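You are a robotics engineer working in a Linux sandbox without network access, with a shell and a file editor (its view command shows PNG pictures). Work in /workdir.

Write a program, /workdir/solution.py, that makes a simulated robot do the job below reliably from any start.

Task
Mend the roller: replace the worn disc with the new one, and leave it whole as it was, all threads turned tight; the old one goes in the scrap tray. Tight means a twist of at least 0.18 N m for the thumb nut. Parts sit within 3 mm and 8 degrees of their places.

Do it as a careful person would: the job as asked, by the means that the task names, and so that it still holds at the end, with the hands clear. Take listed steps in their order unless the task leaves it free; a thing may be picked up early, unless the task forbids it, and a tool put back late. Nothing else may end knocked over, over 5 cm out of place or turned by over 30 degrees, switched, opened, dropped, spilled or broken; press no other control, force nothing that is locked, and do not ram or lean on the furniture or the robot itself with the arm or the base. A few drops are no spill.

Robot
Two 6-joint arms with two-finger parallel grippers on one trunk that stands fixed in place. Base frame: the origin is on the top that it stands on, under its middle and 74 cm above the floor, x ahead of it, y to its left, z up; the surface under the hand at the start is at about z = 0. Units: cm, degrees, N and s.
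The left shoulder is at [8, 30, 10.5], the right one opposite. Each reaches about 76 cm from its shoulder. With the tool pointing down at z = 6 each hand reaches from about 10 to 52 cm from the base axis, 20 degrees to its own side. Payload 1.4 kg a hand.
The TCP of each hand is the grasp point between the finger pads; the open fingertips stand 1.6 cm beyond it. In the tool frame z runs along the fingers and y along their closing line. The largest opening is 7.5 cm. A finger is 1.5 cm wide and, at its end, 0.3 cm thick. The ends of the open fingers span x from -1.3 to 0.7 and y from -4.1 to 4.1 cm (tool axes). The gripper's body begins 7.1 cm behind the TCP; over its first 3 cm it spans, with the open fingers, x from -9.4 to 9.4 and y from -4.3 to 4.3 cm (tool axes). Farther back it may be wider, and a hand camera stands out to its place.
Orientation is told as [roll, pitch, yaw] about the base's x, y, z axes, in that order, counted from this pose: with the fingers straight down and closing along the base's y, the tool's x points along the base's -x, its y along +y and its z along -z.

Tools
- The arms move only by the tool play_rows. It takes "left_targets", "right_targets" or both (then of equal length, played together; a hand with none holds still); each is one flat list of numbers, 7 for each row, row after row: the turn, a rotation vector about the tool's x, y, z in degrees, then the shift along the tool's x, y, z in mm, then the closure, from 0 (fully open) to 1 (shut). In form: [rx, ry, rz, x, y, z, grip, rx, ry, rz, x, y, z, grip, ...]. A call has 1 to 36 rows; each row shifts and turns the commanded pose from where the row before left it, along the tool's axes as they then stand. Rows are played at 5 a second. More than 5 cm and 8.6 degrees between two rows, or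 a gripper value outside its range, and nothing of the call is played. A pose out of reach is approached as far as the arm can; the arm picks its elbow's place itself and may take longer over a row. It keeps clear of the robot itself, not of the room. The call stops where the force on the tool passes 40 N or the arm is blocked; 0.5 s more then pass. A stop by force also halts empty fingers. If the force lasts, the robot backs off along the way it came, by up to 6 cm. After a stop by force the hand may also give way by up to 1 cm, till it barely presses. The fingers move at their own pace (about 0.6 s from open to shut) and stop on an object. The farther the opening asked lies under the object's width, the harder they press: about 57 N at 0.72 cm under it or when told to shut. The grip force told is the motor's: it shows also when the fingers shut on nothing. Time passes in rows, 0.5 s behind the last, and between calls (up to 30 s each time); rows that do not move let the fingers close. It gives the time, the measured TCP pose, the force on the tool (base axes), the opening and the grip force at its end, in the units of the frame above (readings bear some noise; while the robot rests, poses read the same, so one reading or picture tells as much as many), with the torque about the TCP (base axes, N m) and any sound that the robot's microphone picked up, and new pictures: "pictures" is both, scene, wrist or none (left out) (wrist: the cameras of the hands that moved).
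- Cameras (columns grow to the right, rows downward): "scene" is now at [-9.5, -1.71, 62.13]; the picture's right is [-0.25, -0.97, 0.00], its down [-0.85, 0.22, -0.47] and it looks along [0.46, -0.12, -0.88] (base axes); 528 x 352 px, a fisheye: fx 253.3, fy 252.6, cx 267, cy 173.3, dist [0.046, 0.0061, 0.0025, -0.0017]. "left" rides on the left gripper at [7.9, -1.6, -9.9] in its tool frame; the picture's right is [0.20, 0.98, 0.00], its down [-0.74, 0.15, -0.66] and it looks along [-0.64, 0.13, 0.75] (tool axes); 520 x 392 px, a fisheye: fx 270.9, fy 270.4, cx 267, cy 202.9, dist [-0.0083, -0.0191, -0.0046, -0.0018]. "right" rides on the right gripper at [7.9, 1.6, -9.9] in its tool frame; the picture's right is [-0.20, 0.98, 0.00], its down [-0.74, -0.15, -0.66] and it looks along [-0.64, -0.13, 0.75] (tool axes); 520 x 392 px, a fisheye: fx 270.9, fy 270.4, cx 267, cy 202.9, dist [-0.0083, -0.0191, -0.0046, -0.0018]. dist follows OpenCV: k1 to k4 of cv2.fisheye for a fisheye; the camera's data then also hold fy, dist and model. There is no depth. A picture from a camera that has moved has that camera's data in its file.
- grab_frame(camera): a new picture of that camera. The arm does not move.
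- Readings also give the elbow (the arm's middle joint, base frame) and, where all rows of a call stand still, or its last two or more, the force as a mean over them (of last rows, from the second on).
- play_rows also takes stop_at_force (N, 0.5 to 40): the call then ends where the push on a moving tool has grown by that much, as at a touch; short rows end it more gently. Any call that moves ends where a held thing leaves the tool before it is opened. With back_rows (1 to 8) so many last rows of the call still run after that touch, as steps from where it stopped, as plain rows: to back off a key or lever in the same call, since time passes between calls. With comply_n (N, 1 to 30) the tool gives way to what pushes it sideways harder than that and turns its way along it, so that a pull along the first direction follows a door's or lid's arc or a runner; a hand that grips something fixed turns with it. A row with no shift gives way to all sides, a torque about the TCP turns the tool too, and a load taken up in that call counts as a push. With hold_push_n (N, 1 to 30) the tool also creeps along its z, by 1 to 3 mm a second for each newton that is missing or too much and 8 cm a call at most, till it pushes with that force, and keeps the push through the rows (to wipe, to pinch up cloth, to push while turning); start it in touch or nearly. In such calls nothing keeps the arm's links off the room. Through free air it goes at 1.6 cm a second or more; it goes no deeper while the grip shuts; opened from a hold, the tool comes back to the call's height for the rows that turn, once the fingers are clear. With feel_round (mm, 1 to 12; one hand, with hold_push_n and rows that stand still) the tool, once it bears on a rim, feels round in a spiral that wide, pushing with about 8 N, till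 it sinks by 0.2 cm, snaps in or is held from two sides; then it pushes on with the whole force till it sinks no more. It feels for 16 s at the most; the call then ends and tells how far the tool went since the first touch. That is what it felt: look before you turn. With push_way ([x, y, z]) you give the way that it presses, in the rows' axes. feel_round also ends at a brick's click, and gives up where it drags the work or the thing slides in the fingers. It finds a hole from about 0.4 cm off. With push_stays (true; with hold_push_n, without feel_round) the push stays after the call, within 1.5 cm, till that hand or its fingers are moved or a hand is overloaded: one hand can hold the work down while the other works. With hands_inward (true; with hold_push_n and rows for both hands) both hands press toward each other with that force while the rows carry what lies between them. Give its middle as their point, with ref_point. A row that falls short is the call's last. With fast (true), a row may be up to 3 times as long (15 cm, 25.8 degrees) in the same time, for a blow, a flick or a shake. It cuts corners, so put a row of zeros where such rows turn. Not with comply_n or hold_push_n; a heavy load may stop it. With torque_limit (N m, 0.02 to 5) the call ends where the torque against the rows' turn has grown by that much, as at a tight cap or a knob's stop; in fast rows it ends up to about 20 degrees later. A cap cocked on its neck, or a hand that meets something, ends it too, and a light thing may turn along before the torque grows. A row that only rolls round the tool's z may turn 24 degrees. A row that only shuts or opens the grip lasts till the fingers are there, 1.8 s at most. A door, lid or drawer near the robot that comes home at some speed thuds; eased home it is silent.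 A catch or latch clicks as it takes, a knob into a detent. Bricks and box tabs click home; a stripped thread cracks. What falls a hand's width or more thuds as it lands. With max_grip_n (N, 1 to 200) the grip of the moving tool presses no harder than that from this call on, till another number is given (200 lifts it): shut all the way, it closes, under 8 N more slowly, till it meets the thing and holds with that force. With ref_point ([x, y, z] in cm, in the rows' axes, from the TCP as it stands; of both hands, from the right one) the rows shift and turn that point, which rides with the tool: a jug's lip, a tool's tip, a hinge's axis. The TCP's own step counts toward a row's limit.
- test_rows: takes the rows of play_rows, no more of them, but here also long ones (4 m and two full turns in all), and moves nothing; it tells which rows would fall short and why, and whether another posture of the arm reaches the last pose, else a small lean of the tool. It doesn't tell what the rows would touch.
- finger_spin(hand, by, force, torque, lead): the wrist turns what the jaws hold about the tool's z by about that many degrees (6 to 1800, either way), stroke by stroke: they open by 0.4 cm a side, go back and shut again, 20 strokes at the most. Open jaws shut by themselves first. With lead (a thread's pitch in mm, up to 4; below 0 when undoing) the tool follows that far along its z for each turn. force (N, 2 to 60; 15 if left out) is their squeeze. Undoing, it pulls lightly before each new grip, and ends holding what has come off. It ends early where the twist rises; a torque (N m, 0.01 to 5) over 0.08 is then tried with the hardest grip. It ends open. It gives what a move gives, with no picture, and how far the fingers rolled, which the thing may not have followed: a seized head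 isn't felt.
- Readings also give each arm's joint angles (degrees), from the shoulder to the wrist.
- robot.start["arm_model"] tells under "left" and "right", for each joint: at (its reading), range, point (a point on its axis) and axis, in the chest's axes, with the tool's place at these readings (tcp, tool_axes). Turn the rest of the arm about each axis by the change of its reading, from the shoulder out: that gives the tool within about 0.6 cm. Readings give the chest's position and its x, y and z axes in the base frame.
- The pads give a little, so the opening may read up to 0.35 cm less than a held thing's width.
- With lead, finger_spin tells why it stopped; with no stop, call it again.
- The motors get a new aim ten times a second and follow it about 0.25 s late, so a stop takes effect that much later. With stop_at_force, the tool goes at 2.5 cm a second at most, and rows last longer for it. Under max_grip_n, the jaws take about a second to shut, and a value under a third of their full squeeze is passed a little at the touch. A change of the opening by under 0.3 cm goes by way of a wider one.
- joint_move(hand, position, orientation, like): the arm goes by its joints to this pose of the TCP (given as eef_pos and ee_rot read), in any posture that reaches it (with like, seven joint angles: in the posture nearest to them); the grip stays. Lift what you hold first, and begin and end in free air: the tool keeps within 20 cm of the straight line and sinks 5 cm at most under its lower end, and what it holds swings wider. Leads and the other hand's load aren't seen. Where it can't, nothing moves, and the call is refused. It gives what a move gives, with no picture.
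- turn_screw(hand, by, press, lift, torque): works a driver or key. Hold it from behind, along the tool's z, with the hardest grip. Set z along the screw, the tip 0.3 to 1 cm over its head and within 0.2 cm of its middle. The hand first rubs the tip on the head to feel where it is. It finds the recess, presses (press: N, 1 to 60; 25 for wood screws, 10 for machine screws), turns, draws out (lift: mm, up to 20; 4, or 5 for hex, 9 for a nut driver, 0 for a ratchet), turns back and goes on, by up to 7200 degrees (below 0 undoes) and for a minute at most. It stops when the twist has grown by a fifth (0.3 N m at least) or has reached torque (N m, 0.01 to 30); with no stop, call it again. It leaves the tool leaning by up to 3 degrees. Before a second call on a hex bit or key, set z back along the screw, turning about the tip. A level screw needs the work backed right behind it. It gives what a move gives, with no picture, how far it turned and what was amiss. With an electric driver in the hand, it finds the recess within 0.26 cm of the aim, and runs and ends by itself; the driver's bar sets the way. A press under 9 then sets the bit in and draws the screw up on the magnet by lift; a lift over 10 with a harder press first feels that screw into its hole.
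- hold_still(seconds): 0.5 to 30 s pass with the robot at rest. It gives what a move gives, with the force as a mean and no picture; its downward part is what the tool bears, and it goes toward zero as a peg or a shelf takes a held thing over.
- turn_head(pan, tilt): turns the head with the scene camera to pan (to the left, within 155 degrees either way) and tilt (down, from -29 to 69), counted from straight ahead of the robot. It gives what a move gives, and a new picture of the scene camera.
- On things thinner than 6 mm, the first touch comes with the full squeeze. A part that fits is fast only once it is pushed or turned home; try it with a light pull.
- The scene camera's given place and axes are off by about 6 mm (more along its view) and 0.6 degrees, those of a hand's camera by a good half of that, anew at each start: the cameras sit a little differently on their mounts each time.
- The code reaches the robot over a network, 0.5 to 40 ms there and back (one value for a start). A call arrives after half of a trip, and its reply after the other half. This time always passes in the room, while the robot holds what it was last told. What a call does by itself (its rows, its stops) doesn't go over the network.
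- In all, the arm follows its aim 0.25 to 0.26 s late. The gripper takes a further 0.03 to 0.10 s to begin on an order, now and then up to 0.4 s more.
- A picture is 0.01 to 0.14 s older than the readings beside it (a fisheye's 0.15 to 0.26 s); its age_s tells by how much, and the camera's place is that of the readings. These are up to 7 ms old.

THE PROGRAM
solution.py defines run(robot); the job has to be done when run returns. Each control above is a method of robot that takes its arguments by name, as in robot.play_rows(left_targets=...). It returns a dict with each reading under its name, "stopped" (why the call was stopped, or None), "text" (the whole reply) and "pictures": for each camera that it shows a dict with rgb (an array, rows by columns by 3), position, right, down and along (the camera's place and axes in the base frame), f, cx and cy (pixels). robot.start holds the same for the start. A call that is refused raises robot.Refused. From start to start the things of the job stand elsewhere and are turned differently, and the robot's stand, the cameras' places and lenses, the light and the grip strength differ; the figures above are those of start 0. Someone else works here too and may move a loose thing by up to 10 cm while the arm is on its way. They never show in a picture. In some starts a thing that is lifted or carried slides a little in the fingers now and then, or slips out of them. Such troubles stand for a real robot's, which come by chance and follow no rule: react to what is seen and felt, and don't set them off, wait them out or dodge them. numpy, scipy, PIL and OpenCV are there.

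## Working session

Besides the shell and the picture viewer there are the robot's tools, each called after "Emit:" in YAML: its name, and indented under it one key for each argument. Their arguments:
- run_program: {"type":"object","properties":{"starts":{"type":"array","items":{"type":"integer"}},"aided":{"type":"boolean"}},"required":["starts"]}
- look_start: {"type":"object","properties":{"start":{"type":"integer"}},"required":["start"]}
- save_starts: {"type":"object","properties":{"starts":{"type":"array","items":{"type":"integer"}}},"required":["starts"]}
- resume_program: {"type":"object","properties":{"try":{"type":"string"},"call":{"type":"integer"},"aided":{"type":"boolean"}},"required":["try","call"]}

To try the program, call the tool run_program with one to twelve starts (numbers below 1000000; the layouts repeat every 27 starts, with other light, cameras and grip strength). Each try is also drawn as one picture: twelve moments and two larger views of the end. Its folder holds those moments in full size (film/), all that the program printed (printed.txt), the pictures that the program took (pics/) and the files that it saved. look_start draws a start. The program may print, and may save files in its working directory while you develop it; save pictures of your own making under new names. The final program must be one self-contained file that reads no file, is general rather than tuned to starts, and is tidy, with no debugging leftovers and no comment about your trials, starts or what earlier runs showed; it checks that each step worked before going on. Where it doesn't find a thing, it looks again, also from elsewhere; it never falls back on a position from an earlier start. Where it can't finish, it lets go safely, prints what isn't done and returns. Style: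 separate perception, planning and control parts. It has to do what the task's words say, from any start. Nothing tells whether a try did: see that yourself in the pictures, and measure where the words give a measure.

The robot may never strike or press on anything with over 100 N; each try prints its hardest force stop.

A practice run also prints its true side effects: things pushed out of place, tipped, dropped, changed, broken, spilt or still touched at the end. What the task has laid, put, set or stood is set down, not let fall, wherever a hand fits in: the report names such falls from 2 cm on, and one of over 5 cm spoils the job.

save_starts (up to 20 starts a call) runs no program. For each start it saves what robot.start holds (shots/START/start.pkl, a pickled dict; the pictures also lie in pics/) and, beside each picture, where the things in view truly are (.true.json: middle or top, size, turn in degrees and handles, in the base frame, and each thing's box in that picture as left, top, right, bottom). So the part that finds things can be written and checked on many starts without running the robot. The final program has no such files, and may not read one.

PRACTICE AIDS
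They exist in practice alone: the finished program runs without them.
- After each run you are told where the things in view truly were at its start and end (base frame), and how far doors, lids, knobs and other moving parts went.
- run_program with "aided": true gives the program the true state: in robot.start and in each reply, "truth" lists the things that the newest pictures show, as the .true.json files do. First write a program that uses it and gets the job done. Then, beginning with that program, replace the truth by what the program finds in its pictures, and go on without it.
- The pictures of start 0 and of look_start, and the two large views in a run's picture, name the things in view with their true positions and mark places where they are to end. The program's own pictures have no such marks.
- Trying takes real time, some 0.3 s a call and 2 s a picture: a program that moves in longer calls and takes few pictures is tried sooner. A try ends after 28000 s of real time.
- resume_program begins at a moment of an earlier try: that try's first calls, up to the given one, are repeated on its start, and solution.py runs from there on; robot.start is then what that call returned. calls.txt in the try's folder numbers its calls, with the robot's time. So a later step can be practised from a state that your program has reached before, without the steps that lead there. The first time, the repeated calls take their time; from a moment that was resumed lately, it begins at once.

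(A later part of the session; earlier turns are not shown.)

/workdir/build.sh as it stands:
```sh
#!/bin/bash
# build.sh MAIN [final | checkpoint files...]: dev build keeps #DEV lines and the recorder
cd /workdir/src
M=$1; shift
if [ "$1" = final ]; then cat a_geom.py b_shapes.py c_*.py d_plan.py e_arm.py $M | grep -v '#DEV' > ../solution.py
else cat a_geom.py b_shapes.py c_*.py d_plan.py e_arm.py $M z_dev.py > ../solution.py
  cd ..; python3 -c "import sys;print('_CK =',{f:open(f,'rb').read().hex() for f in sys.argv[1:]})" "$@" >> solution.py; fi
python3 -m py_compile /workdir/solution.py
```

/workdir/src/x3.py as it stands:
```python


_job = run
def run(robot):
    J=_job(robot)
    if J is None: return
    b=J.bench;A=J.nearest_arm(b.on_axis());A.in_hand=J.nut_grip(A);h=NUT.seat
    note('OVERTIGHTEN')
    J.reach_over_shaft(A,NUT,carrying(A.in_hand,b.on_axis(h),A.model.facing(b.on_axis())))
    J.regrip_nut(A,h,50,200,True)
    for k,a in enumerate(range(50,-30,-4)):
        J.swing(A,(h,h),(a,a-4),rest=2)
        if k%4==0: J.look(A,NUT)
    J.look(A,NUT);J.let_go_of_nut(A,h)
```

```bash
cd /workdir; cat src/a_geom.py src/b_shapes.py; cat src/d_plan.py
```

```text
"""Mend the roller: take off nut, flange and worn disc, fit the new disc, close it up again.

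Lengths are in cm. A pose is a 4 x 4 matrix in the base frame; a twist is a shift and a
rotation vector (radians) about a named point. The roller's stand is the landmark: each hand
camera is located against it, which calibrates the arm that carries the camera.
"""
from contextlib import suppress
from copy import copy
from dataclasses import dataclass
from functools import partial

import cv2
import numpy as np
from scipy.spatial.distance import cdist
from scipy.spatial.transform import Rotation

# ======================================================================================
# Geometry
# ======================================================================================

DEG = np.pi / 180
UP = np.array([0.0, 0.0, 1.0])
TOOL_DOWN = np.diag([-1.0, 1.0, -1.0])


def pose(position=(0, 0, 0), axes=np.eye(3)):
    result = np.eye(4)
    result[:3, :3], result[:3, 3] = axes, position
    return result


def inverse(frame):
    return pose(-frame[:3, :3].T @ frame[:3, 3], frame[:3, :3].T)


def transform(frame, points):
    return np.asarray(points, float) @ frame[:3, :3].T + frame[:3, 3]


def turn(vector):
    return cv2.Rodrigues(np.asarray(vector, float))[0]


def turn_of(axes):
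    return Rotation.from_matrix(axes).as_rotvec()


def euler(roll, pitch, yaw):
    return Rotation.from_euler("xyz", [roll, pitch, yaw], degrees=True).as_matrix()


def upright(xy, z=0.0, yaw=0.0):
    return pose([xy[0], xy[1], z], turn(UP * yaw * DEG))


def shifted(frame, shift):
    return pose(shift) @ frame


def turned(frame, vector, centre):
    axes = turn(vector)
    return pose(centre - axes @ centre, axes) @ frame


def twisted(frame, twist):
    """The frame after a twist about its own origin."""
    return pose(frame[:3, 3] + twist[:3], turn(twist[3:]) @ frame[:3, :3])


def twist_between(first, second):
    return np.r_[second[:3, 3] - first[:3, 3], turn_of(second[:3, :3] @ first[:3, :3].T)]


def bearing(vector):
    return np.arctan2(vector[1], vector[0]) / DEG


def heading(yaw):
    return np.array([np.cos(yaw * DEG), np.sin(yaw * DEG), 0.0])


def wrap(angle, period=360):
    return (angle + period / 2) % period - period / 2


def tilt_of(frame):
    return np.arccos(np.clip(frame[2, 2], -1, 1)) / DEG


def length(vector):
    return np.linalg.norm(vector, axis=-1)


def spread(xy, z, tilt, yaw):
    """Covariance of a twist from its standard deviations in cm and degrees."""
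    return np.diag(np.square([xy, xy, z, tilt * DEG, tilt * DEG, yaw * DEG]))


def first_good(candidates, rate, enough):
    """The first candidate that rates well enough, else the best one; and its rating."""
    best = None, -np.inf
    for candidate in candidates:
        rating = rate(candidate)
        if rating >= enough:
            return candidate, rating
        if rating > best[1]:
            best = candidate, rating
    return best


# ======================================================================================
# Shapes: each is a list of convex solids, given as (colour, corner points)
# ======================================================================================

BACKDROP, GREEN, ORANGE, DARK, RED, METAL, SHINE, WHITE, UNSURE = range(9)

DISC_SEAT, FLANGE_SEAT, NUT_SEAT, STUD_TOP = 10.6, 12.6, 13.6, 15.0
TRAY_HALF, TRAY_FLOOR, TRAY_RIM = (7.5, 6.0), 0.4, 3.5
LEAFLET_HALF_WIDTH = 21


def lathe(*profile, sides=40):
    """Corner points of a body of revolution from (radius, height) pairs."""
    angle = np.arange(sides) * 2 * np.pi / sides
    return np.vstack([np.c_[r * np.cos(angle), r * np.sin(angle), np.full(sides, z)]
                      for r, z in profile])


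def cylinder(radius, low, high, sides=40):
    return lathe((radius, low), (radius, high), sides=sides)


def box(half_x, half_y, low, high):
    return np.array([[x, y, z] for x in (-half_x, half_x) for y in (-half_y, half_y)
                     for z in (low, high)])


def placed(shape, frame):
    return [(colour, transform(frame, points)) for colour, points in shape]


def disc_shape():
    spoke = lathe((0.275, 1.5), (0.19, 2.79), sides=10)[:, [2, 0, 1]]
    return [(ORANGE, cylinder(1.66, 0, 2))] + [
        (ORANGE, transform(upright((0, 0), z, yaw), spoke))
        for yaw in range(10, 360, 20) for z in (0.35, 1.0, 1.65)]


def stand_shape():
    """The stand with the two lower discs and their spacers, which stay on."""
    plate = np.vstack([box(3.97, 4.28, 0.19, 1.01), box(3.78, 4.47, 0.19, 1.01),
                       box(3.78, 4.28, 0, 1.2)])
    shape = [(GREEN, plate), (GREEN, box(1.16, 6.68, 0, 0.48)),
             (GREEN, lathe((2.49, 1.2), (2.2, 4.18))), (WHITE, cylinder(2.18, 4.18, 5))]
    shape += [(WHITE, cylinder(0.45, 0.48, 0.79, 16) + [0, y, 0]) for y in (-5.73, 5.73)]
    for z in (5.0, 7.8):
        shape += placed(disc_shape() + [(WHITE, cylinder(1.55, 2, 2.8))], pose(UP * z))
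    return shape


def finger_shape(opening):
    """Both fingers in the tool frame."""
    tip = [[0.7, 0, 1.42], [0.7, 0.28, 1.42], [-0.46, 0, 1.4], [-0.46, 0.28, 1.4]]
    waist = [[0.7, 0.1, -0.9], [0.7, 0.76, -1.22], [-2.68, 0.1, -0.9]]
    root = [[0.7, 2.53, -5.47], [-5.72, 0.25, -4.9], [1.0, 0.3, -6.2], [0.7, 2.53, -6.2],
            [-6.0, 0.3, -7.0]]
    return [(DARK, (np.array(points) + [0, opening / 2, 0]) * [1, side, 1])
            for side in (-1, 1) for points in (tip + waist, waist + root)]


@dataclass(eq=False)
class Part:
    """A round part; its own frame has its origin in the middle of its underside."""
    name: str
    radius: float
    height: float
    seat: float        # height of its underside on the roller
    tip_height: float  # how far above its underside the fingertips end when they hold it
    shape: list

    @property
    def opening(self):
        """How wide the fingers are when they pass round it."""
        return min(2 * self.radius + 2, 7.5)


def vague(part):
    """A shape that stands for a part whose outline is not to be relied on."""
    return [(UNSURE, cylinder(part.radius + 0.2, -0.2, part.height + 0.1))]


NUT = Part("thumb nut", 1.72, 1.8, NUT_SEAT, 0.45,
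           [(DARK, cylinder(1.0, 0, 0.6)), (DARK, cylinder(1.72, 0.6, 1.8))])
FLANGE = Part("end flange", 2.2, 1.0, FLANGE_SEAT, 0.25,
              [(METAL, cylinder(2.2, 0, 1)), (SHINE, cylinder(2.2, 1, 1))])
WORN_DISC = Part("worn disc", 2.8, 2.0, DISC_SEAT, 0.7, [(UNSURE, cylinder(2.9, 0, 2))])
NEW_DISC = Part("new disc", 2.8, 2.0, DISC_SEAT, 0.5, disc_shape())
STAND = stand_shape()
TRAY = [(RED, np.vstack([cylinder(0.8, 0, TRAY_RIM, 16) + corner
                         for corner in box(TRAY_HALF[0] - 0.8, TRAY_HALF[1] - 0.8, 0, 0)]))]
LEAFLET = [(UNSURE, np.array([[x, side * (LEAFLET_HALF_WIDTH + 1), z] for side in (-1, 1)
                              for x, z in ((0.5, 0), (13.5, 26.5), (19.5, 0))]))]


# ======================================================================================
# Planning: things and arms are strings of balls, one (x, y, z, radius) to a row
# ======================================================================================

PAD_END = np.array([0.1, 0.0, 1.42])  # middle of the fingers' end, in the tool frame
AMPLE_ROOM = 2.5
HOVER = 7.0     # height from which the hand looks before it goes down
STROKE = 136.0  # degrees that the nut is turned with one grip
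YAW_CHOICES = sorted(range(-100, 101, 10), key=abs)


def between(first, last, step, turn_step=8.0):
    """Poses along the straight way from first to last, a row apart."""
    twist = twist_between(first, last)
    count = int(np.ceil(max(length(twist[:3]) / step, length(twist[3:]) / DEG / turn_step, 1e-6)))
    return [twisted(first, twist * (i + 1) / count) for i in range(count)]


def hand_pose(point, yaw, lean):
    """Fingers ending at point and closing level, leaning forward along yaw."""
    axes = euler(0, -lean, yaw) @ TOOL_DOWN
    return pose(point - axes @ PAD_END + UP * 0.6 * abs(np.sin(lean * DEG)), axes)


def carrying(in_hand, point, yaw):
    """The tool pose, heading along yaw, that stands a held part upright at point."""
    tool = inverse(in_hand)
    return upright(point, point[2], yaw + 90 - bearing(tool[:3, 1])) @ tool


def beads(radius, gap, *corners):
    """Balls strung along a line through the corners."""
    centres = np.vstack([np.linspace(first, last, int(length(np.subtract(last, first)) / gap) + 2)
                         for first, last in zip(corners, corners[1:])])
    return np.c_[centres, np.full(len(centres), radius)]


def moved(frame, *strings):
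    balls = np.vstack(strings)
    return np.c_[transform(frame, balls[:, :3]), balls[:, 3]]


def gaps(balls, others):
    return (cdist(balls[:, :3], others[:, :3]) - others[:, 3]).min(1) - balls[:, 3]


def part_balls(part):
    half = part.height / 2
    return beads(half, 9, *lathe((part.radius - 0.8 * half, half), sides=12), UP * half)


def hand_balls(opening):
    """Gripper body, camera and fingers, in the tool frame."""
    strings = [beads(2, 3, (-7.4, -4, -9), (-0.5, -5, -9), (-0.5, 5, -9), (-7.4, 4, -9),
                     (-7.4, -4, -9)), beads(2.5, 3, (7.9, -1.6, -9.9), (7.9, 1.6, -9.9))]
    finger = np.array([[0.4, 2.2, -5.5], [0.4, 0.1, 1.2], [-0.9, 0.1, 1.2], [-5.5, 0.3, -5]])
    strings += [beads(0.4, 1.5, *(finger + [0, opening / 2, 0]) * [1, side, 1]) for side in (-1, 1)]
    return np.vstack(strings)


ROLLER_BALLS = np.vstack([
    beads(2.9, 1.5, (0, 0, 0), (0, 0, 8.5)), beads(0.6, 0.6, (0, 0, 11), (0, 0, STUD_TOP - 0.5)),
    beads(1.2, 2, (0, -5.7, -0.3), (0, 5.7, -0.3)),
    beads(1.3, 1.5, (3, 3.5, 0), (3, -3.5, 0), (-3, -3.5, 0), (-3, 3.5, 0), (3, 3.5, 0))])
TRAY_BALLS = np.vstack([beads(0.5, 1.2, *box(TRAY_HALF[0] - 0.3, TRAY_HALF[1] - 0.3, z, z)[
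    [0, 2, 6, 4, 0]]) for z in (1, TRAY_RIM - 0.4)])
LEAFLET_BALLS = np.vstack([beads(1.5, 2, (1.5 + z / 2, -LEAFLET_HALF_WIDTH, z),
                                 (1.5 + z / 2, LEAFLET_HALF_WIDTH, z)) for z in range(0, 27, 2)])
TRUNK_BALLS = np.vstack([beads(5.5, 3, (0, 0, 0), (0, 0, 4)), beads(3, 3, (0, 0, 0), (-6, 0, 55))])


class Kinematics:
    """An arm as its motors read it."""

    def __init__(self, start, side):
        self.side, model = side, start["arm_model"][side]
        chest = pose(start["chest position"], np.array(start["chest axes"]).T)
        self.used = length(np.array(model["axis"])) > 0.5
        self.rest = np.array(model["at"])[self.used]
        self.low, self.high = np.array(model["range"])[self.used].T
        self.points = transform(chest, model["point"])[self.used]
        axes = np.array(model["axis"])[self.used] @ chest[:3, :3].T
        self.axes = axes / length(axes)[:, None]
        tool_axes = Rotation.from_matrix(np.array(model["tool_axes"]).T).as_matrix()
        self.tool = chest @ pose(model["tcp"], tool_axes)
        self.foot = self.points[0] * [1, 1, 0]

    def forward(self, joints):
        """The tool's pose, and each joint's axis and a point on it."""
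        motion, axes, points = np.eye(4), [], []
        for axis, point, change in zip(self.axes, self.points, joints - self.rest):
            axes.append(motion[:3, :3] @ axis)
            points.append(transform(motion, point))
            motion = turned(motion, axes[-1] * change * DEG, points[-1])
        return motion @ self.tool, np.array(axes), np.array(points)

    def solve(self, goal):
        """Joint angles for a tool pose, and the degrees left to the nearest joint limit."""
        joints, scale = self.rest.copy(), np.array([1, 1, 1, 20, 20, 20])
        swing = self.facing(goal[:3, 3]) - self.facing(self.tool[:3, 3])
        joints[0] += swing * self.axes[0, 2]
        joints[5] += (bearing(goal[:3, 1]) - bearing(self.tool[:3, 1]) - swing) * self.axes[5, 2]
        for _ in range(30):
            joints[5] = wrap(joints[5])
            tool, axes, points = self.forward(joints)
            error = twist_between(tool, goal) * scale
            if length(error) < 0.02:
                return joints, np.min([joints - self.low, self.high - joints])
            slopes = np.c_[np.cross(axes, tool[:3, 3] - points), axes] * scale
            step = np.linalg.solve(slopes @ slopes.T + np.eye(6), slopes @ error) / DEG
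            joints += step * min(1, 20 / np.abs(step).max())
        return joints, -90.0

    def facing(self, point):
        return bearing(point - self.foot)

    def balls(self, joints, hand):
        """The foot with the upper arm, the forearm with the wrist, and the hand."""
        tool, _, points = self.forward(joints)
        plate = beads(4, 3, self.foot + [0, -8, -2.5], self.foot + [0, 8, -2.5])
        return (np.vstack([plate, beads(4, 3, self.foot, points[1], points[2])]),
                beads(4.5, 4, *points[2:]), moved(tool, hand))

    def gap(self, joints, hand, obstacles):
        """How near the arm comes to the obstacles, the table or itself."""
        upper_arm, forearm, hand = self.balls(joints, hand)
        bulky = hand[hand[:, 3] > 1.5]
        return min(gaps(np.vstack([forearm, hand]), obstacles).min(), gaps(hand, upper_arm).min(),
                   (bulky[:, 2] - bulky[:, 3]).min() + 1)

    def room(self, tools, hand, obstacles):
        """The least room at some tool poses; two degrees to a joint limit count as 1 cm."""
        least = np.inf
        for tool in tools:
            joints, margin = self.solve(tool)
            least = min(least, margin / 2, self.gap(joints, hand, obstacles))
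        return least

    def route(self, start, goal, hand, obstacles):
        """Tool poses from start to goal by way of the lowest cruising height that leaves room."""
        def joints_at(tool, height):
            joints = self.solve(shifted(tool, UP * max(0, height - tool[2, 3])))[0]
            return np.clip(joints, self.low + 3, self.high - 3)

        def way(height):
            stops = [joints_at(start, 0), joints_at(start, height / 2), joints_at(start, height),
                     joints_at(goal, height), joints_at(goal, height / 2), joints_at(goal, 0)]
            path = stops[:1]
            for first, last in zip(stops, stops[1:]):
                if np.abs(last - first).max() > 0.1:
                    count = len(between(self.forward(first)[0], self.forward(last)[0], 3, 7))
                    path += list(np.linspace(first, last, count + 1)[1:])
            return path

        def spare_room(path):
            """Room is asked for the more, the farther the path is from its ends."""
            room = np.array([self.gap(joints, hand, obstacles) for joints in path])
            growth = 0.6 * np.arange(len(path)) - 0.3
            asked = np.minimum(room[0] + growth, room[-1] + growth[::-1]).clip(max=AMPLE_ROOM)
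            return (room - asked).min()

        path, spare = first_good(map(way, (0, 12, 16, 20, 23, 26, 30)), spare_room, 0)
        note('route', len(path), spare)  #DEV
        return [self.forward(joints)[0] for joints in path[1:-1]] + [goal]

    def rest_pose(self):
        """Swung out to the side, clear of the bench and of the head's view."""
        yaw = 35 * np.sign(self.foot[1])
        return hand_pose(self.foot + 23 * heading(yaw) + 14 * UP, yaw, 10)

    def lookout_poses(self):
        """Poses from which the hand camera overlooks the table."""
        for reach, swing in ((17, 10), (17, -30), (17, -70), (30, -70), (26, -25)):
            yaw = swing * np.sign(self.foot[1])
            yield hand_pose(self.foot + reach * heading(yaw) + 19 * UP, yaw, 15)


class Bench:
    """What is known to be where, and the hand poses that follow from it."""

    def __init__(self):
        self.stand = self.tray = self.leaflet = None
        self.mounted = {part: part.seat for part in (WORN_DISC, FLANGE, NUT)}  # heights
        self.lying = {}         # poses of the parts on the table or in the tray
        self.resting_arms = {}  # their balls
        self.clutter = np.zeros(TABLE.shape[:2], bool)

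    def on_axis(self, height=0.0):
        return self.stand[:3, 3] + UP * height

    def on_shaft(self, height):
        return shifted(self.stand, UP * height)

    def roller_shape(self, but=None):
        """The roller as it is now, in the stand's frame."""
        shape, top = list(STAND), DISC_SEAT
        for part, height in self.mounted.items():
            if part is not but:  # a disc has play on the shaft, so its spokes are no landmark
                shape += placed(vague(part) if part is NEW_DISC else part.shape, pose(UP * height))
                top = max(top, height + part.height)
        return shape + [(UNSURE, cylinder(0.8, top, STUD_TOP + 0.5))]

    def in_tray(self, point):
        return (np.abs(transform(inverse(self.tray), point)[:2]) < np.subtract(TRAY_HALF, 2)).all()

    def obstacles(self, model, but=None, roller=True):
        strings = [TRUNK_BALLS]
        strings += [balls for side, balls in self.resting_arms.items() if side != model.side]
        things = [(self.tray, TRAY_BALLS), (self.leaflet, LEAFLET_BALLS)]
        things += [(frame, part_balls(part)) for part, frame in self.lying.items()
                   if part is not but]
        if roller and self.stand is not None:
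            things += [(self.stand, ROLLER_BALLS)]
            things += [(self.on_shaft(z), part_balls(part)) for part, z in self.mounted.items()]
        return np.vstack(strings + [moved(*thing) for thing in things if thing[0] is not None])

    def lean_at_roller(self, model, part):
        """The least lean that lets the hand turn as far as a part needs, and the room then."""
        height, swing = (STUD_TOP + 1, STROKE / 2) if part is NUT else (STUD_TOP + 2.2, 32)
        facing, obstacles = model.facing(self.on_axis()), self.obstacles(model, roller=False)
        return first_good(range(15, 41, 5), lambda lean: model.room(
            [hand_pose(self.on_axis(height), facing + yaw, lean) for yaw in (-swing, swing)],
            hand_balls(part.opening), obstacles), 1.5)[0]

    def side_view(self, model):
        """A pose, well clear of the roller, from which the hand camera sees it."""
        facing, obstacles = model.facing(self.on_axis()), self.obstacles(model)
        views = (hand_pose(self.on_axis(13) - back * heading(facing + yaw), facing + yaw, 25)
                 for yaw in YAW_CHOICES for back in (14, 12))
        return first_good(views, lambda view: model.room([view], hand_balls(7.5), obstacles),
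                          AMPLE_ROOM)[0]

    def top_view(self, model, swing=0):
        yaw = model.facing(self.on_axis()) + swing
        return hand_pose(self.on_axis(STUD_TOP + 2.5) - 2 * heading(yaw), yaw,
                         self.lean_at_roller(model, NEW_DISC) + 3)

    def grip_on(self, part, frame, yaw, lean):
        """The tool pose that grips a part; each finger meets a disc between two spokes."""
        if part in (NEW_DISC, WORN_DISC):
            yaw -= wrap(yaw - bearing(frame[:3, 0]) - 10, 20)
        return hand_pose(frame[:3, 3] + part.tip_height * UP, yaw, lean)

    def plan_pick(self, models, part):
        """Arm, yaw and lean for a lying part, if possible with a lean that suits the roller."""
        frame = self.lying[part]
        models = sorted(models, key=lambda m: length(frame[:3, 3] + self.on_axis() - 2 * m.foot))
        leans = [(model, self.lean_at_roller(model, part)) for model in models]
        obstacles = {model: self.obstacles(model, but=part) for model in models}

        def ways(leans):
            return ((model, model.facing(frame[:3, 3]) + yaw, lean)
                    for model, lean in leans for yaw in YAW_CHOICES)

        def room(way):
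            grip = self.grip_on(part, frame, *way[1:])
            return way[0].room([grip, shifted(grip, HOVER * UP)], hand_balls(part.opening),
                               obstacles[way[0]])

        best = first_good(ways(leans), room, 2)
        if best[1] < 0.7:
            others = [(model, lean) for lean in (0, 30, -20) for model in models]
            best = max(best, first_good(ways(others), room, 2), key=lambda found: found[1])
        note('pick', best[0][0].side, best[0][1:], best[1])  #DEV
        return best[0]

    def plan_parking(self, model, part, in_hand):
        """A bare spot near the roller with room all round, and the hand's yaw there."""
        obstacles = self.obstacles(model)
        bare = ring_mean(self.clutter.astype(np.float32), 0, part.radius + 3) < 0.01
        spots = TABLE[::8, ::8][bare[::8, ::8]]
        roomy = gaps(np.c_[spots, np.full(len(spots), part.radius)], obstacles) > 4
        in_view = (spots[:, 0] > model.foot[0] + 4) & (spots[:, 0] < self.stand[0, 3] + 4)
        spots = sorted(spots[roomy & in_view], key=lambda spot: length(spot - self.on_axis()))
        ways = ((spot, model.facing(spot) + yaw) for spot in spots[:80] for yaw in (0, 30, -30))
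        return self._roomiest(model, part, in_hand, ways, 3.5)

    def plan_scrapping(self, model, in_hand):
        """A spot on the tray's floor, and the hand's yaw there."""
        spot = self.tray[:3, 3] + TRAY_FLOOR * UP
        ways = ((spot, model.facing(spot) + yaw) for yaw in YAW_CHOICES)
        return self._roomiest(model, WORN_DISC, in_hand, ways, 1.5)

    def _roomiest(self, model, part, in_hand, ways, enough):
        obstacles, hand = self.obstacles(model), hand_balls(2 * part.radius + 1)
        way, room = first_good(ways, lambda way: model.room(
            [carrying(in_hand, way[0] + lift * UP, way[1]) for lift in (0, HOVER)],
            hand, obstacles), enough)
        note('roomiest', way, room)  #DEV
        return way if room > 0 else None
```

```bash
cd /workdir; cat src/c_percep.py src/c_scene.py src/c_things.py; ./build.sh "f_job.py x3.py"; ls runs | tail -5
```

```text
# ======================================================================================
# Perception
# ======================================================================================

SUBPIXELS = 3
EDGE_NOISE = 0.6  # px; generous, as neighbouring edge points err alike
COLOUR_CODE = np.vstack([np.zeros(4), np.eye(4), np.zeros((4, 4))])


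class Picture:
    """A fisheye picture with its camera's pose and a map of each colour of interest."""

    def __init__(self, data):
        self.rgb = np.asarray(data["rgb"])
        self.focal = np.array([data["f"], data.get("fy", data["f"])])
        self.centre = np.array([data["cx"], data["cy"]])
        self.lens = np.r_[np.asarray(data["dist"])[::-1], 1.0]
        axes = np.array([data["right"], data["down"], data["along"]]).T
        self.camera = pose(data["position"], Rotation.from_matrix(axes).as_matrix())
        self.smooth = cv2.GaussianBlur(self.rgb.astype(np.float32), (0, 0), 0.6)
        rows, columns = np.indices(self.rgb.shape[:2])
        off_centre = np.hypot(rows - rows.mean(), columns - columns.mean())
        vignette = (self.smooth.max(2) < 20) & (off_centre > 0.46 * columns.shape[1])
        self.blind = cv2.dilate(vignette.astype(np.uint8), np.ones((7, 7))) > 0
        self.colours = self._colour_maps()

    def _colour_maps(self):
        """How green, orange, dark and red each pixel is, the pale surroundings being white."""
        grey = self.smooth.mean(2)
        pale = (grey >= np.percentile(grey, 60)) & (grey <= np.percentile(grey, 90))
        self.balanced = self.smooth / np.median(self.smooth[pale], axis=0)
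        r, g, b = np.moveaxis(self.balanced, 2, 0)
        green = ((g - r) / (g + r + 0.1) - 0.03) / 0.08
        warm = np.clip(((r - g) / (r + g + 0.1) - 0.08) / 0.17, 0, 1)
        dark = 1.6 * np.log(0.78 / (self.balanced.mean(2) + 0.03))
        red = warm * np.clip((0.16 - (g - b) / (np.abs(r - b) + 0.02)) / 0.08, 0, 1)
        return np.clip(np.dstack([green, warm, dark, red]), 0, [1, 1, 3, 1]).astype(np.float32)

    def project(self, points):
        local = transform(inverse(self.camera), points)
        radial = length(local[..., :2]) + 1e-12
        angle = np.arctan2(radial, local[..., 2])
        bent = angle * np.polyval(self.lens, np.minimum(angle, 1.3) ** 2)
        return local[..., :2] * (bent / radial)[..., None] * self.focal + self.centre

    def rays(self, pixels):
        flat = (np.asarray(pixels, float) - self.centre) / self.focal
        angle = bent = length(flat) + 1e-12
        for _ in range(10):
            angle = bent / np.polyval(self.lens, angle ** 2)
        local = np.concatenate([flat * (np.sin(angle) / bent)[..., None],
                                np.cos(angle)[..., None]], axis=-1)
        return local @ self.camera[:3, :3].T

    def sees(self, pixels, margin=4):
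        size = np.array(self.blind.shape[::-1])
        inside = ((pixels > margin) & (pixels < size - 1 - margin)).all(-1)
        return inside & ~lookup(self.blind, pixels)

    def cover(self, shape, margin):
        """Disregard what lies within margin pixels of a shape."""
        covered = (Drawing(self, shape).colours() != BACKDROP).astype(np.uint8)
        self.blind = self.blind | (cv2.dilate(covered, np.ones((2 * margin + 1,) * 2)) > 0)


def lookup(image, pixels):
    index = np.round(pixels).astype(int)
    return image[np.clip(index[..., 1], 0, image.shape[0] - 1),
                 np.clip(index[..., 0], 0, image.shape[1] - 1)]


@dataclass
class Outline:
    """Points on the visible borders between solids of unlike colour."""
    points: np.ndarray
    pixels: np.ndarray
    normals: np.ndarray
    inner: np.ndarray
    outer: np.ndarray


class Drawing:
    """A shape as a picture's camera would see it."""

    def __init__(self, picture, shape):
        self.picture = picture
        self.colour_of = np.array([BACKDROP] + [colour for colour, _ in shape])
        self.solids = np.zeros(np.multiply(picture.blind.shape, SUBPIXELS), np.uint16)
        corners = np.vstack([points for _, points in shape])
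        first = np.cumsum([0] + [len(points) for _, points in shape])
        local = transform(inverse(picture.camera), corners)
        flat = (local[:, :2] / np.maximum(local[:, 2:], 0.1)).astype(np.float32)
        pixels = picture.project(corners)
        samples = [np.zeros((0, 7))]
        # Of stacked solids, those nearer to the camera's height hide the others.
        height_gap = [abs(points[:, 2].mean() - picture.camera[2, 3]) for _, points in shape]
        for i in np.argsort(height_gap, kind="stable")[::-1]:
            if local[first[i]:first[i + 1], 2].min() < 0.1:
                continue
            hull = first[i] + cv2.convexHull(flat[first[i]:first[i + 1]], returnPoints=False)[:, 0]
            hull = np.append(hull, hull[0])
            run = np.append(0, np.cumsum(length(np.diff(pixels[hull], axis=0))))
            sides = np.diff(corners[hull], axis=0)
            along = np.interp(np.arange(0.5, run[-1], 2.0), run, np.arange(len(hull)))
            side = along.astype(int)
            points = corners[hull[side]] + (along - side)[:, None] * sides[side]
            samples.append(np.column_stack([points, sides[side], np.full(len(side), i + 1)]))
            polygon = pixels[hull[:-1]]
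            if run[-1] > 150:  # the lens bends long sides
                order = np.argsort(np.append(np.arange(len(sides)), along))
                polygon = np.vstack([polygon, picture.project(points)])[order]
            cv2.fillPoly(self.solids, [np.round(8 * self._fine(polygon)).astype(np.int32)],
                         int(i) + 1, shift=3)
        self.samples = np.vstack(samples)

    @staticmethod
    def _fine(pixels):
        return pixels * SUBPIXELS + SUBPIXELS // 2

    def colours(self):
        return self.colour_of[self.solids[1::SUBPIXELS, 1::SUBPIXELS]]

    def outline(self, count):
        """The outline of the first count solids; the others only hide them."""
        samples = self.samples[self.samples[:, 6] <= count]
        points, solid = samples[:, :3], samples[:, 6].astype(int)
        pixels = self.picture.project(points)
        tangents = self.picture.project(points + 1e-3 * samples[:, 3:6]) - pixels
        normals = tangents[:, ::-1] * [1, -1] / (length(tangents)[:, None] + 1e-15)
        deep, near, out, far = (lookup(self.solids, self._fine(pixels + step * normals))
                                for step in (-2, -0.5, 0.7, 2))
        inner, outer = self.colour_of[solid], self.colour_of[out]
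        keep = ((near == solid) & (self.colour_of[deep] == inner) & (self.colour_of[far] == outer)
                & (inner != outer) & (inner != UNSURE) & (outer != UNSURE)
                & self.picture.sees(pixels))
        return Outline(points[keep], pixels[keep], normals[keep], inner[keep], outer[keep])


def find_edges(picture, outline, reach):
    """Distance along each normal to the picture's best matching edge, and its weight."""
    steps = np.arange(-reach - 2, reach + 2.01, 0.5)
    probes = (outline.pixels[:, None] + steps[:, None] * outline.normals[:, None])
    probes = probes.astype(np.float32)
    rgb = cv2.remap(picture.smooth, probes, None, cv2.INTER_CUBIC)
    colours = cv2.remap(picture.colours, probes, None, cv2.INTER_LINEAR)
    contrast = COLOUR_CODE[outline.inner] - COLOUR_CODE[outline.outer]
    likeness = np.einsum("nsk,nk->ns", colours, contrast)
    fitting = np.clip(likeness[:, :-8] - likeness[:, 8:], 0, 1)
    fitting[np.isin(outline.inner, (METAL, SHINE)) & ~contrast.any(1)] = 1
    slope = length(rgb[:, 2:] - rgb[:, :-2])[:, 2:-2]
    before, here, after = slope[:, :-2], slope[:, 1:-1], slope[:, 2:]
    steps = steps[4:-4]
    score = np.sqrt(here) * fitting * (here >= before) * (here >= after)
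    score *= np.exp(-0.5 * (steps / reach) ** 2)
    best = np.arange(len(score)), score.argmax(1)
    bend = np.minimum(before[best] - 2 * here[best] + after[best], -1e-6)
    offset = steps[best[1]] + 0.25 * (before[best] - after[best]) / bend
    weight = (score[best] > 0) * (fitting[best] > 0.25) * np.clip((here[best] - 3) / 25, 0, 1)
    return np.where(weight > 0, offset, 0), weight


@dataclass
class Fit:
    frame: np.ndarray
    covariance: np.ndarray  # of a twist about the frame's origin
    matched: int            # outline points that lie on an edge of the picture
    share: float            # their share of all visible outline points


def fit_shape(pictures, shape, prior, covariance, reaches, others=(), start=None):
    """Move a shape until its outline lies on the edges in the pictures."""
    frame = prior if start is None else start
    stiffness = np.linalg.inv(covariance)
    for reach in reaches:
        rows = [np.zeros((0, 8))]
        for picture in pictures:
            outline = Drawing(picture, placed(shape, frame) + list(others)).outline(len(shape))
            if len(outline.points):
                moves = picture.project(outline.points + 1e-4 * np.eye(3)[:, None])
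                by_shift = ((moves - outline.pixels) * outline.normals).sum(2).T / 1e-4
                by_turn = np.cross(outline.points - frame[:3, 3], by_shift)
                rows.append(np.column_stack([by_shift, by_turn,
                                             *find_edges(picture, outline, reach)]))
        rows = np.vstack(rows)
        slopes, offset, found = rows[:, :6], rows[:, 6], rows[:, 7]
        pull, twist = stiffness @ twist_between(frame, prior), np.zeros(6)
        for scale in reach / np.array([1, 2, 4, 4, 4]):
            weight = found / (1 + ((offset - slopes @ twist) / scale) ** 2) ** 2
            weight /= max(EDGE_NOISE, scale) ** 2
            information = stiffness + slopes.T @ (slopes * weight[:, None])
            twist = np.linalg.solve(information, slopes.T @ (weight * offset) + pull)
        frame = twisted(frame, twist)
    matched = int(((found > 0.05) & (np.abs(offset - slopes @ twist) < 0.8)).sum())
    return Fit(frame, np.linalg.inv(information), matched, matched / max(len(found), 1))


def slide_onto_colours(picture, shape, frame, reach):
    """The frame, moved across the view to where the shape's colours match best."""
    drawn = Drawing(picture, placed(shape, frame)).colours()
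    left, top, width, height = cv2.boundingRect(cv2.dilate(
        (drawn != BACKDROP).astype(np.uint8), np.ones((17, 17))))
    if not width:
        return frame
    score = 0
    for colour in (GREEN, ORANGE):
        stencil = (drawn == colour).astype(np.float32)
        stencil = (stencil - 0.7 * cv2.blur(stencil, (21, 21)))[top:top + height, left:left + width]
        seen = np.pad(picture.colours[..., colour - 1], reach)
        seen = seen[top:top + height + 2 * reach, left:left + width + 2 * reach]
        score = score + cv2.matchTemplate(seen, stencil, cv2.TM_CCORR)
    middle = transform(frame, np.vstack([points for _, points in shape]).mean(0))
    eye = picture.camera[:3, 3]
    ray = picture.rays(picture.project(middle) + cv2.minMaxLoc(score)[3] - reach)
    return shifted(frame, eye + ray * length(middle - eye) - middle)


CELL = 0.25
TABLE = np.stack(np.meshgrid(np.arange(-10, 60, CELL), np.arange(-52, 52, CELL), [0.0],
                             indexing="ij"), axis=-1)[:, :, 0]


def plan_view(picture, image, height):
    """An image laid out on the table's grid at some height; zero where it is not seen."""
    pixels = picture.project(TABLE + UP * height).astype(np.float32)
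    return cv2.remap(image.astype(np.float32), pixels, None, cv2.INTER_LINEAR) * picture.sees(pixels)


def colour_view(picture, colour, height):
    return plan_view(picture, picture.colours[..., colour - 1], height)


def mean_over(view, region, extent, yaw=0.0):
    """For each cell, a plan view's mean over region(x, y), which is centred on that cell."""
    steps = np.arange(-round(extent / CELL), round(extent / CELL) + 1) * CELL
    offsets = np.stack(np.meshgrid(steps, steps, indexing="ij"), -1) @ turn(UP * yaw * DEG)[:2, :2]
    kernel = region(offsets[..., 0], offsets[..., 1]).astype(np.float32)
    return cv2.filter2D(view, -1, kernel / kernel.sum(), borderType=cv2.BORDER_CONSTANT)


def ring_mean(view, inner, outer):
    return mean_over(view, lambda x, y: (np.hypot(x, y) >= inner) & (np.hypot(x, y) <= outer), outer)


def best_cell(score):
    cell = np.unravel_index(score.argmax(), score.shape)
    return float(score[cell]), TABLE[cell]


def best_placing(score_for_yaw, yaws):
    (score, point), yaw = max(((best_cell(score_for_yaw(yaw)), yaw) for yaw in yaws),
                              key=lambda found: found[0][0])
    return score, upright(point, 0, yaw)


def find_stand(picture, shape):
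    """The stand's pose: a green plate with orange above it."""
    score, point = best_cell(ring_mean(colour_view(picture, GREEN, 1.2), 0, 4)
                             * ring_mean(colour_view(picture, ORANGE, 6.5), 0, 2))
    if score < 0.15:
        return None
    fits = [fit_shape([picture], shape, upright(point, 0, yaw), spread(2, 0.01, 0.01, 20),
                      (8, 6, 4, 3, 2, 2)) for yaw in (0, 45, 90, -45)]
    fit = max(fits, key=lambda candidate: candidate.matched)
    note('stand', score, fit.matched, fit.share, _pp(fit.frame))  #DEV
    return fit.frame if fit.share > 0.5 else None


def fit_tray(picture, *guesses):
    fits = [fit_shape([picture], TRAY, guess, spread(2, 0.2, 0.3, 15), (20, 15, 10, 6, 4, 3))
            for guess in guesses]
    fit = max(fits, key=lambda candidate: candidate.share)
    note('tray', fit.matched, fit.share, _pp(fit.frame))  #DEV
    return fit.frame if fit.share > 0.4 and fit.matched > 20 else None


def find_tray(picture):
    """The tray's pose: a large red rectangle, which may be partly hidden."""
    view = colour_view(picture, RED, 2) - plan_view(picture, picture.balanced.min(2) > 0.6, 2)

    def score(yaw):
        return mean_over(view, lambda x, y: (abs(x) < TRAY_HALF[0]) & (abs(y) < TRAY_HALF[1]),
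                         10, yaw)

    share, frame = best_placing(score, range(0, 180, 10))
    return fit_tray(picture, frame, frame @ upright((0, 0), 0, 90)) if share > 0.3 else None


def clutter_view(picture):
    """The cells of the table's grid that are seen not to be bare."""
    return plan_view(picture, picture.colours.max(2) > 0.9, 0) > 0.5


def find_leaflet(picture):
    """The middle of the leaflet's front edge: a dark line with print behind it (+x)."""
    detail = cv2.morphologyEx(picture.balanced.min(2), cv2.MORPH_BLACKHAT, np.ones((9, 9)))
    view = plan_view(picture, np.clip(detail / 0.1 - 0.3, 0, 1), 0)

    def score(yaw):
        def band(near, far):
            return mean_over(view, lambda x, y: (x > near) & (x < far)
                             & (np.abs(y) < LEAFLET_HALF_WIDTH), 26, yaw)
        return band(-0.5, 0.5) - 2 * band(-6, -1) + band(1, 14)

    strength, frame = best_placing(score, range(-30, 31, 2))
    note('leaflet', strength, _pp(frame))  #DEV
    return frame if strength > 0.3 else None


def likeness(picture, part):
    """How much each pixel has the part's colour."""
    r, g, b = np.moveaxis(picture.balanced, 2, 0)
    green, warm, dark, red = np.moveaxis(picture.colours.clip(0, 1), 2, 0)
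    olive = np.clip(((g - b) / (g + b + 0.1) - 0.05) / 0.08, 0, 1)
    if part is NEW_DISC:
        return warm - red
    if part is WORN_DISC:
        return olive * (1 - warm) * (1 - green)
    if part is NUT:
        return dark * (1 - green) * (1 - warm) * (1 - olive)
    tint = (0.3 * r + 0.7 * b - g) / (g + 0.05)  # bare metal is less green than the bench
    return np.clip(tint / 0.035, -1, 1.5) * (picture.balanced.min(2) > 0.55) * (tint < 0.12)


def face_points(radii, height, count=72):
    return lathe(*[(radius, height) for radius in radii], sides=count).reshape(-1, count, 3)


def colour_match(picture, part, frame):
    """How much of the part's colour there is where its top face would be."""
    pixels = picture.project(transform(frame, face_points((0.9, 1.15, 1.4), part.height)))
    seen = picture.sees(pixels)
    return lookup(likeness(picture, part), pixels)[seen].mean() if seen.mean() > 0.3 else 0.0


def bore_yaw(picture, frame):
    """Where the corners of a disc's hexagonal bore point, in the disc's frame."""
    points = face_points(np.arange(0.3, 1.1, 0.03), NEW_DISC.height)
    pixels = picture.project(transform(frame, points)).astype(np.float32)
    red = cv2.remap(picture.smooth[..., 0], pixels, None, cv2.INTER_LINEAR)
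    extent = np.clip((0.92 - red / np.median(red[-4:])) / 0.2, 0, 1).sum(0)
    return -np.angle(np.fft.rfft(extent)[6]) / 6 / DEG


def fit_part(picture, part, guess, leeway, others=()):
    """A part's pose if it is seen near a guess; leeway is (sideways, up, tilt in degrees)."""
    if part is WORN_DISC:  # too ragged for an outline
        return guess if colour_match(picture, part, guess) > 0.5 else None
    keyed = part is NEW_DISC
    covariance = spread(*leeway, 8 if keyed else 0.01)
    fits = (fit_shape([picture], part.shape, guess @ upright((0, 0), 0, yaw), covariance,
                      reaches, others)
            for reaches in ((5, 3, 2, 2), (16, 12, 8, 5, 3, 2, 2))
            for yaw in ((0, 7, -7) if keyed else (0,)))
    fit, share = first_good(fits, lambda candidate: candidate.share, 0.75)
    note('fit', part.name, fit.matched, share, colour_match(picture, part, fit.frame), _pp(fit.frame), twist_between(guess, fit.frame)[:3], bore_yaw(picture, fit.frame) if keyed else '')  #DEV
    if share < 0.55 or fit.matched < 12 or colour_match(picture, part, fit.frame) < 0.2:
        return None
    if keyed:  # the bore's corners point at gaps between the spokes, which are seen more exactly
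        return fit.frame @ upright((0, 0), 0, 20 * round(bore_yaw(picture, fit.frame) / 20))
    return fit.frame


def find_part(picture, part, region):
    """The pose of a part that lies in a region of the table's grid, or None."""
    view = plan_view(picture, likeness(picture, part), 0.65 * part.height)
    score = region * (ring_mean(view, 0.5, 0.9 * part.radius)
                      - np.maximum(ring_mean(view, part.radius + 0.5, part.radius + 2), 0))
    for _ in range(4):
        strength, point = best_cell(score)
        note('blob', part.name, strength, point)  #DEV
        if strength < 0.3:
            break
        frame = fit_part(picture, part, upright(point), (0.6, 0.4, 0.5))
        if frame is not None and abs(frame[2, 3]) < 1.5:
            return frame
        score[length(TABLE - point) < 2 * part.radius] = 0
    return None


006_start13
006_start24
006_start3
007_start0
008_start0
```

Emit:
run_program:
  starts: [0,3,5,11,13,19,20,24]
  aided: true

```text
start 0: the program ran to its end; ended at 12 s after 7 calls; force stops 0; side effects: none; picture: runs/009_start0/film.png
truly, at the start (base frame, cm): disc middle [26.0, 3.0, 6.0], turned -90.0 degrees; disc middle [26.0, 3.0, 8.8], turned -90.0 degrees; disc middle [15.9, -19.4, 1.0], turned 29.0 degrees; end flange middle [26.0, 3.0, 13.1], turned -90.0 degrees; thumb nut middle [26.0, 3.0, 14.5], turned -90.0 degrees; worn disc middle [26.0, 3.0, 11.6], turned -90.0 degrees; roll scrap top [21.2, 24.8, 0.4], turned -111.0 degrees; scrap tray middle [21.2, 24.8, 1.8], turned -111.0 degrees; roller leaflet middle [47.8, 12.3, 13.3], turned -91.0 degrees
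truly, at the end (base frame, cm): disc middle [26.0, 3.0, 6.0], turned -90.0 degrees; disc middle [26.0, 3.0, 8.8], turned -90.0 degrees; disc middle [15.9, -19.4, 1.0], turned 29.0 degrees; end flange middle [26.0, 3.0, 13.1], turned -90.0 degrees; thumb nut middle [26.0, 3.0, 14.5], turned -90.0 degrees; worn disc middle [26.0, 3.0, 11.6], turned -90.0 degrees; roll scrap top [21.2, 24.8, 0.4], turned -111.0 degrees; scrap tray middle [21.2, 24.8, 1.8], turned -111.0 degrees; roller leaflet middle [47.8, 12.3, 13.3], turned -91.0 degrees
Stopped: the roller or the scrap tray was not found. Not done: find the things; calibrate the arms; take off the thumb nut; take off the end flange; scrap the worn disc; fit the new disc; fit the end flange; fit and tighten the thumb nut; move the hands clear

start 3: the program ran to its end; ended at 551 s after 397 calls; force stops 0; side effects: none; picture: runs/009_start3/film.png
truly, at the start (base frame, cm): disc middle [26.0, -12.0, 6.0], turned -90.0 degrees; nylon spacer middle [26.0, -12.0, 7.4], turned -90.0 degrees; disc middle [26.0, -12.0, 8.8], turned -90.0 degrees; nylon spacer middle [26.0, -12.0, 10.2], turned -90.0 degrees; disc middle [21.0, -36.0, 1.0], turned -34.0 degrees; end flange middle [26.0, -12.0, 13.1], turned -90.0 degrees; thumb nut middle [26.0, -12.0, 14.5], turned -90.0 degrees; worn disc middle [26.0, -12.0, 11.6], turned -90.0 degrees; roll scrap top [14.4, 2.0, 0.4], turned -85.0 degrees; roller leaflet middle [44.6, -20.3, 13.3], turned -91.0 degrees; scrap tray middle [14.4, 2.0, 1.8], turned -85.0 degrees
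truly, at the end (base frame, cm): disc middle [26.0, -12.0, 6.0], turned -90.0 degrees; disc middle [26.0, -12.0, 8.8], turned -90.0 degrees; nylon spacer middle [26.0, -12.0, 10.2], turned -90.0 degrees; disc middle [26.0, -12.0, 11.6], turned 89.0 degrees; end flange middle [26.1, -12.0, 13.1], turned -90.0 degrees; thumb nut middle [26.0, -12.0, 14.5], turned -174.0 degrees; worn disc middle [14.1, 1.9, 1.4], turned 15.0 degrees; roll scrap top [14.4, 2.0, 0.4], turned -85.0 degrees; roller leaflet middle [44.6, -20.3, 13.3], turned -91.0 degrees; scrap tray middle [14.4, 2.0, 1.8], turned -85.0 degrees; pin tin middle [9.0, 83.0, 1.0], turned -90.0 degrees
the thumb nut slipped out of the fingers
The roller is mended, its nut is tight, and the worn disc is in the scrap tray.

start 5: the program ran to its end; ended at 11 s after 7 calls; force stops 0; side effects: none; picture: runs/009_start5/film.png
truly, at the start (base frame, cm): disc middle [21.0, -2.0, 6.0], turned -90.0 degrees; disc middle [21.0, -2.0, 8.8], turned -90.0 degrees; disc middle [23.7, -17.7, 1.0], turned 155.0 degrees; end flange middle [21.0, -2.0, 13.1], turned -90.0 degrees; thumb nut middle [21.0, -2.0, 14.5], turned -90.0 degrees; worn disc middle [21.0, -2.0, 11.6], turned -90.0 degrees; roll scrap top [17.0, 12.1, 0.4], turned -69.0 degrees; roller leaflet middle [42.7, -3.2, 13.3], turned -88.0 degrees; scrap tray middle [17.0, 12.1, 1.8], turned -69.0 degrees
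truly, at the end (base frame, cm): disc middle [21.0, -2.0, 6.0], turned -90.0 degrees; disc middle [21.0, -2.0, 8.8], turned -90.0 degrees; disc middle [23.7, -17.7, 1.0], turned 155.0 degrees; end flange middle [21.0, -2.0, 13.1], turned -90.0 degrees; thumb nut middle [21.0, -2.0, 14.5], turned -90.0 degrees; worn disc middle [21.0, -2.0, 11.6], turned -90.0 degrees; roll scrap top [17.0, 12.1, 0.4], turned -69.0 degrees; scrap tray middle [17.0, 12.1, 1.8], turned -69.0 degrees; roller leaflet middle [42.7, -3.2, 13.3], turned -88.0 degrees
Stopped: the roller or the scrap tray was not found. Not done: find the things; calibrate the arms; take off the thumb nut; take off the end flange; scrap the worn disc; fit the new disc; fit the end flange; fit and tighten the thumb nut; move the hands clear

start 11: the program ran to its end; ended at 12 s after 7 calls; force stops 0; side effects: none; picture: runs/009_start11/film.png
truly, at the start (base frame, cm): disc middle [26.0, 3.0, 6.0], turned -90.0 degrees; disc middle [26.0, 3.0, 8.8], turned -90.0 degrees; disc middle [28.6, -14.1, 1.0], turned -131.0 degrees; end flange middle [26.0, 3.0, 13.1], turned -90.0 degrees; thumb nut middle [26.0, 3.0, 14.5], turned -90.0 degrees; worn disc middle [26.0, 3.0, 11.6], turned -90.0 degrees; roll scrap top [28.2, 29.9, 0.4], turned -63.0 degrees; scrap tray middle [28.2, 29.9, 1.8], turned -63.0 degrees; roller leaflet middle [49.5, -10.7, 13.3], turned -97.0 degrees
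truly, at the end (base frame, cm): disc middle [26.0, 3.0, 6.0], turned -90.0 degrees; disc middle [26.0, 3.0, 8.8], turned -90.0 degrees; disc middle [28.6, -14.1, 1.0], turned -131.0 degrees; end flange middle [26.0, 3.0, 13.1], turned -90.0 degrees; thumb nut middle [26.0, 3.0, 14.5], turned -90.0 degrees; worn disc middle [26.0, 3.0, 11.6], turned -90.0 degrees; roll scrap top [28.2, 29.9, 0.4], turned -63.0 degrees; scrap tray middle [28.2, 29.9, 1.8], turned -63.0 degrees; roller leaflet middle [49.5, -10.7, 13.3], turned -97.0 degrees
Stopped: the roller or the scrap tray was not found. Not done: find the things; calibrate the arms; take off the thumb nut; take off the end flange; scrap the worn disc; fit the new disc; fit the end flange; fit and tighten the thumb nut; move the hands clear

start 13: the program ran to its end; ended at 532 s after 379 calls; force stops 0; side effects: none; picture: runs/009_start13/film.png
truly, at the start (base frame, cm): disc middle [31.0, -7.0, 6.0], turned -90.0 degrees; disc middle [31.0, -7.0, 8.8], turned -90.0 degrees; disc middle [29.2, 4.7, 1.0], turned 160.0 degrees; end flange middle [31.0, -7.0, 13.1], turned -90.0 degrees; thumb nut middle [31.0, -7.0, 14.5], turned -90.0 degrees; worn disc middle [31.0, -7.0, 11.6], turned -90.0 degrees; roll scrap top [35.9, 19.6, 0.4], turned -52.0 degrees; scrap tray middle [35.9, 19.6, 1.8], turned -52.0 degrees; roller leaflet middle [53.6, -14.8, 13.3], turned -89.0 degrees
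truly, at the end (base frame, cm): disc middle [31.0, -7.0, 6.0], turned -90.0 degrees; disc middle [31.0, -7.0, 8.8], turned -90.0 degrees; nylon spacer middle [31.0, -7.0, 10.2], turned -90.0 degrees; disc middle [31.0, -7.0, 11.6], turned -150.0 degrees; end flange middle [31.0, -7.0, 13.1], turned -90.0 degrees; thumb nut middle [31.0, -7.0, 14.5], turned -171.0 degrees; worn disc middle [36.1, 19.8, 1.4], turned -27.0 degrees; roll scrap top [35.9, 19.6, 0.4], turned -52.0 degrees; roller leaflet middle [53.6, -14.8, 13.3], turned -89.0 degrees; scrap tray middle [35.9, 19.6, 1.8], turned -52.0 degrees
The roller is mended, its nut is tight, and the worn disc is in the scrap tray.

start 19: the program ran to its end; ended at 13 s after 7 calls; force stops 0; side effects: none; picture: runs/009_start19/film.png
truly, at the start (base frame, cm): disc middle [26.0, -2.0, 6.0], turned -90.0 degrees; disc middle [26.0, -2.0, 8.8], turned -90.0 degrees; disc middle [34.0, 5.5, 1.0], turned 37.0 degrees; end flange middle [26.0, -2.0, 13.1], turned -90.0 degrees; thumb nut middle [26.0, -2.0, 14.5], turned -90.0 degrees; worn disc middle [26.0, -2.0, 11.6], turned -90.0 degrees; roll scrap top [24.4, 21.1, 0.4], turned -102.0 degrees; scrap tray middle [24.4, 21.1, 1.8], turned -102.0 degrees; roller leaflet middle [51.3, -10.2, 13.3], turned -93.0 degrees
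truly, at the end (base frame, cm): disc middle [26.0, -2.0, 6.0], turned -90.0 degrees; disc middle [26.0, -2.0, 8.8], turned -90.0 degrees; disc middle [34.0, 5.5, 1.0], turned 37.0 degrees; end flange middle [26.0, -2.0, 13.1], turned -90.0 degrees; thumb nut middle [26.0, -2.0, 14.5], turned -90.0 degrees; worn disc middle [26.0, -2.0, 11.6], turned -90.0 degrees; roll scrap top [24.4, 21.1, 0.4], turned -102.0 degrees; scrap tray middle [24.4, 21.1, 1.8], turned -102.0 degrees; roller leaflet middle [51.3, -10.2, 13.3], turned -93.0 degrees
Stopped: the roller or the scrap tray was not found. Not done: find the things; calibrate the arms; take off the thumb nut; take off the end flange; scrap the worn disc; fit the new disc; fit the end flange; fit and tighten the thumb nut; move the hands clear

start 20: the program ran to its end; ended at 520 s after 370 calls; force stops 0; side effects: none; picture: runs/009_start20/film.png
truly, at the start (base frame, cm): disc middle [26.0, -12.0, 6.0], turned -90.0 degrees; nylon spacer middle [26.0, -12.0, 7.4], turned -90.0 degrees; disc middle [26.0, -12.0, 8.8], turned -90.0 degrees; nylon spacer middle [26.0, -12.0, 10.2], turned -90.0 degrees; disc middle [25.8, -39.2, 1.0], turned 61.0 degrees; end flange middle [26.0, -12.0, 13.1], turned -90.0 degrees; thumb nut middle [26.0, -12.0, 14.5], turned -90.0 degrees; worn disc middle [26.0, -12.0, 11.6], turned -90.0 degrees; roll scrap top [18.4, 6.2, 0.4], turned -119.0 degrees; roller leaflet middle [48.2, -12.0, 13.3], turned -92.0 degrees; scrap tray middle [18.4, 6.2, 1.8], turned -119.0 degrees
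truly, at the end (base frame, cm): disc middle [26.0, -12.0, 6.0], turned -90.0 degrees; nylon spacer middle [26.0, -12.0, 7.4], turned -90.0 degrees; disc middle [26.0, -12.0, 8.8], turned -90.0 degrees; nylon spacer middle [26.0, -12.0, 10.2], turned -90.0 degrees; disc middle [26.0, -12.0, 11.6], turned 90.0 degrees; end flange middle [26.0, -12.0, 13.1], turned -60.0 degrees; thumb nut middle [26.0, -12.0, 14.5], turned -170.0 degrees; worn disc middle [18.5, 6.5, 1.4], turned -17.0 degrees; roll scrap top [18.4, 6.2, 0.4], turned -119.0 degrees; roller leaflet middle [48.2, -12.0, 13.3], turned -92.0 degrees; scrap tray middle [18.4, 6.2, 1.8], turned -119.0 degrees
The roller is mended, its nut is tight, and the worn disc is in the scrap tray.

start 24: the program ran to its end; ended at 557 s after 408 calls; force stops 0; side effects: none; picture: runs/009_start24/film.png
truly, at the start (base frame, cm): disc middle [26.0, 8.0, 6.0], turned -90.0 degrees; disc middle [26.0, 8.0, 8.8], turned -90.0 degrees; disc middle [34.8, -2.0, 1.0], turned 70.0 degrees; end flange middle [26.0, 8.0, 13.1], turned -90.0 degrees; thumb nut middle [26.0, 8.0, 14.5], turned -90.0 degrees; worn disc middle [26.0, 8.0, 11.6], turned -90.0 degrees; roll scrap top [25.9, 30.5, 0.4], turned -125.0 degrees; scrap tray middle [25.9, 30.5, 1.8], turned -125.0 degrees; roller leaflet middle [51.5, 5.6, 13.3], turned -92.0 degrees
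truly, at the end (base frame, cm): disc middle [26.0, 8.0, 6.0], turned -90.0 degrees; disc middle [26.0, 8.0, 8.8], turned -90.0 degrees; nylon spacer middle [26.0, 8.0, 10.2], turned -90.0 degrees; disc middle [26.0, 8.0, 11.6], turned 30.0 degrees; end flange middle [26.0, 7.9, 13.1], turned -80.0 degrees; thumb nut middle [26.0, 8.0, 14.5], turned -148.0 degrees; worn disc middle [26.0, 30.4, 1.4], turned -59.0 degrees; roll scrap top [25.9, 30.5, 0.4], turned -125.0 degrees; roller leaflet middle [51.5, 5.6, 13.3], turned -92.0 degrees; scrap tray middle [25.9, 30.5, 1.8], turned -125.0 degrees
the thumb nut slipped out of the fingers
The roller is mended, its nut is tight, and the worn disc is in the scrap tray.
```

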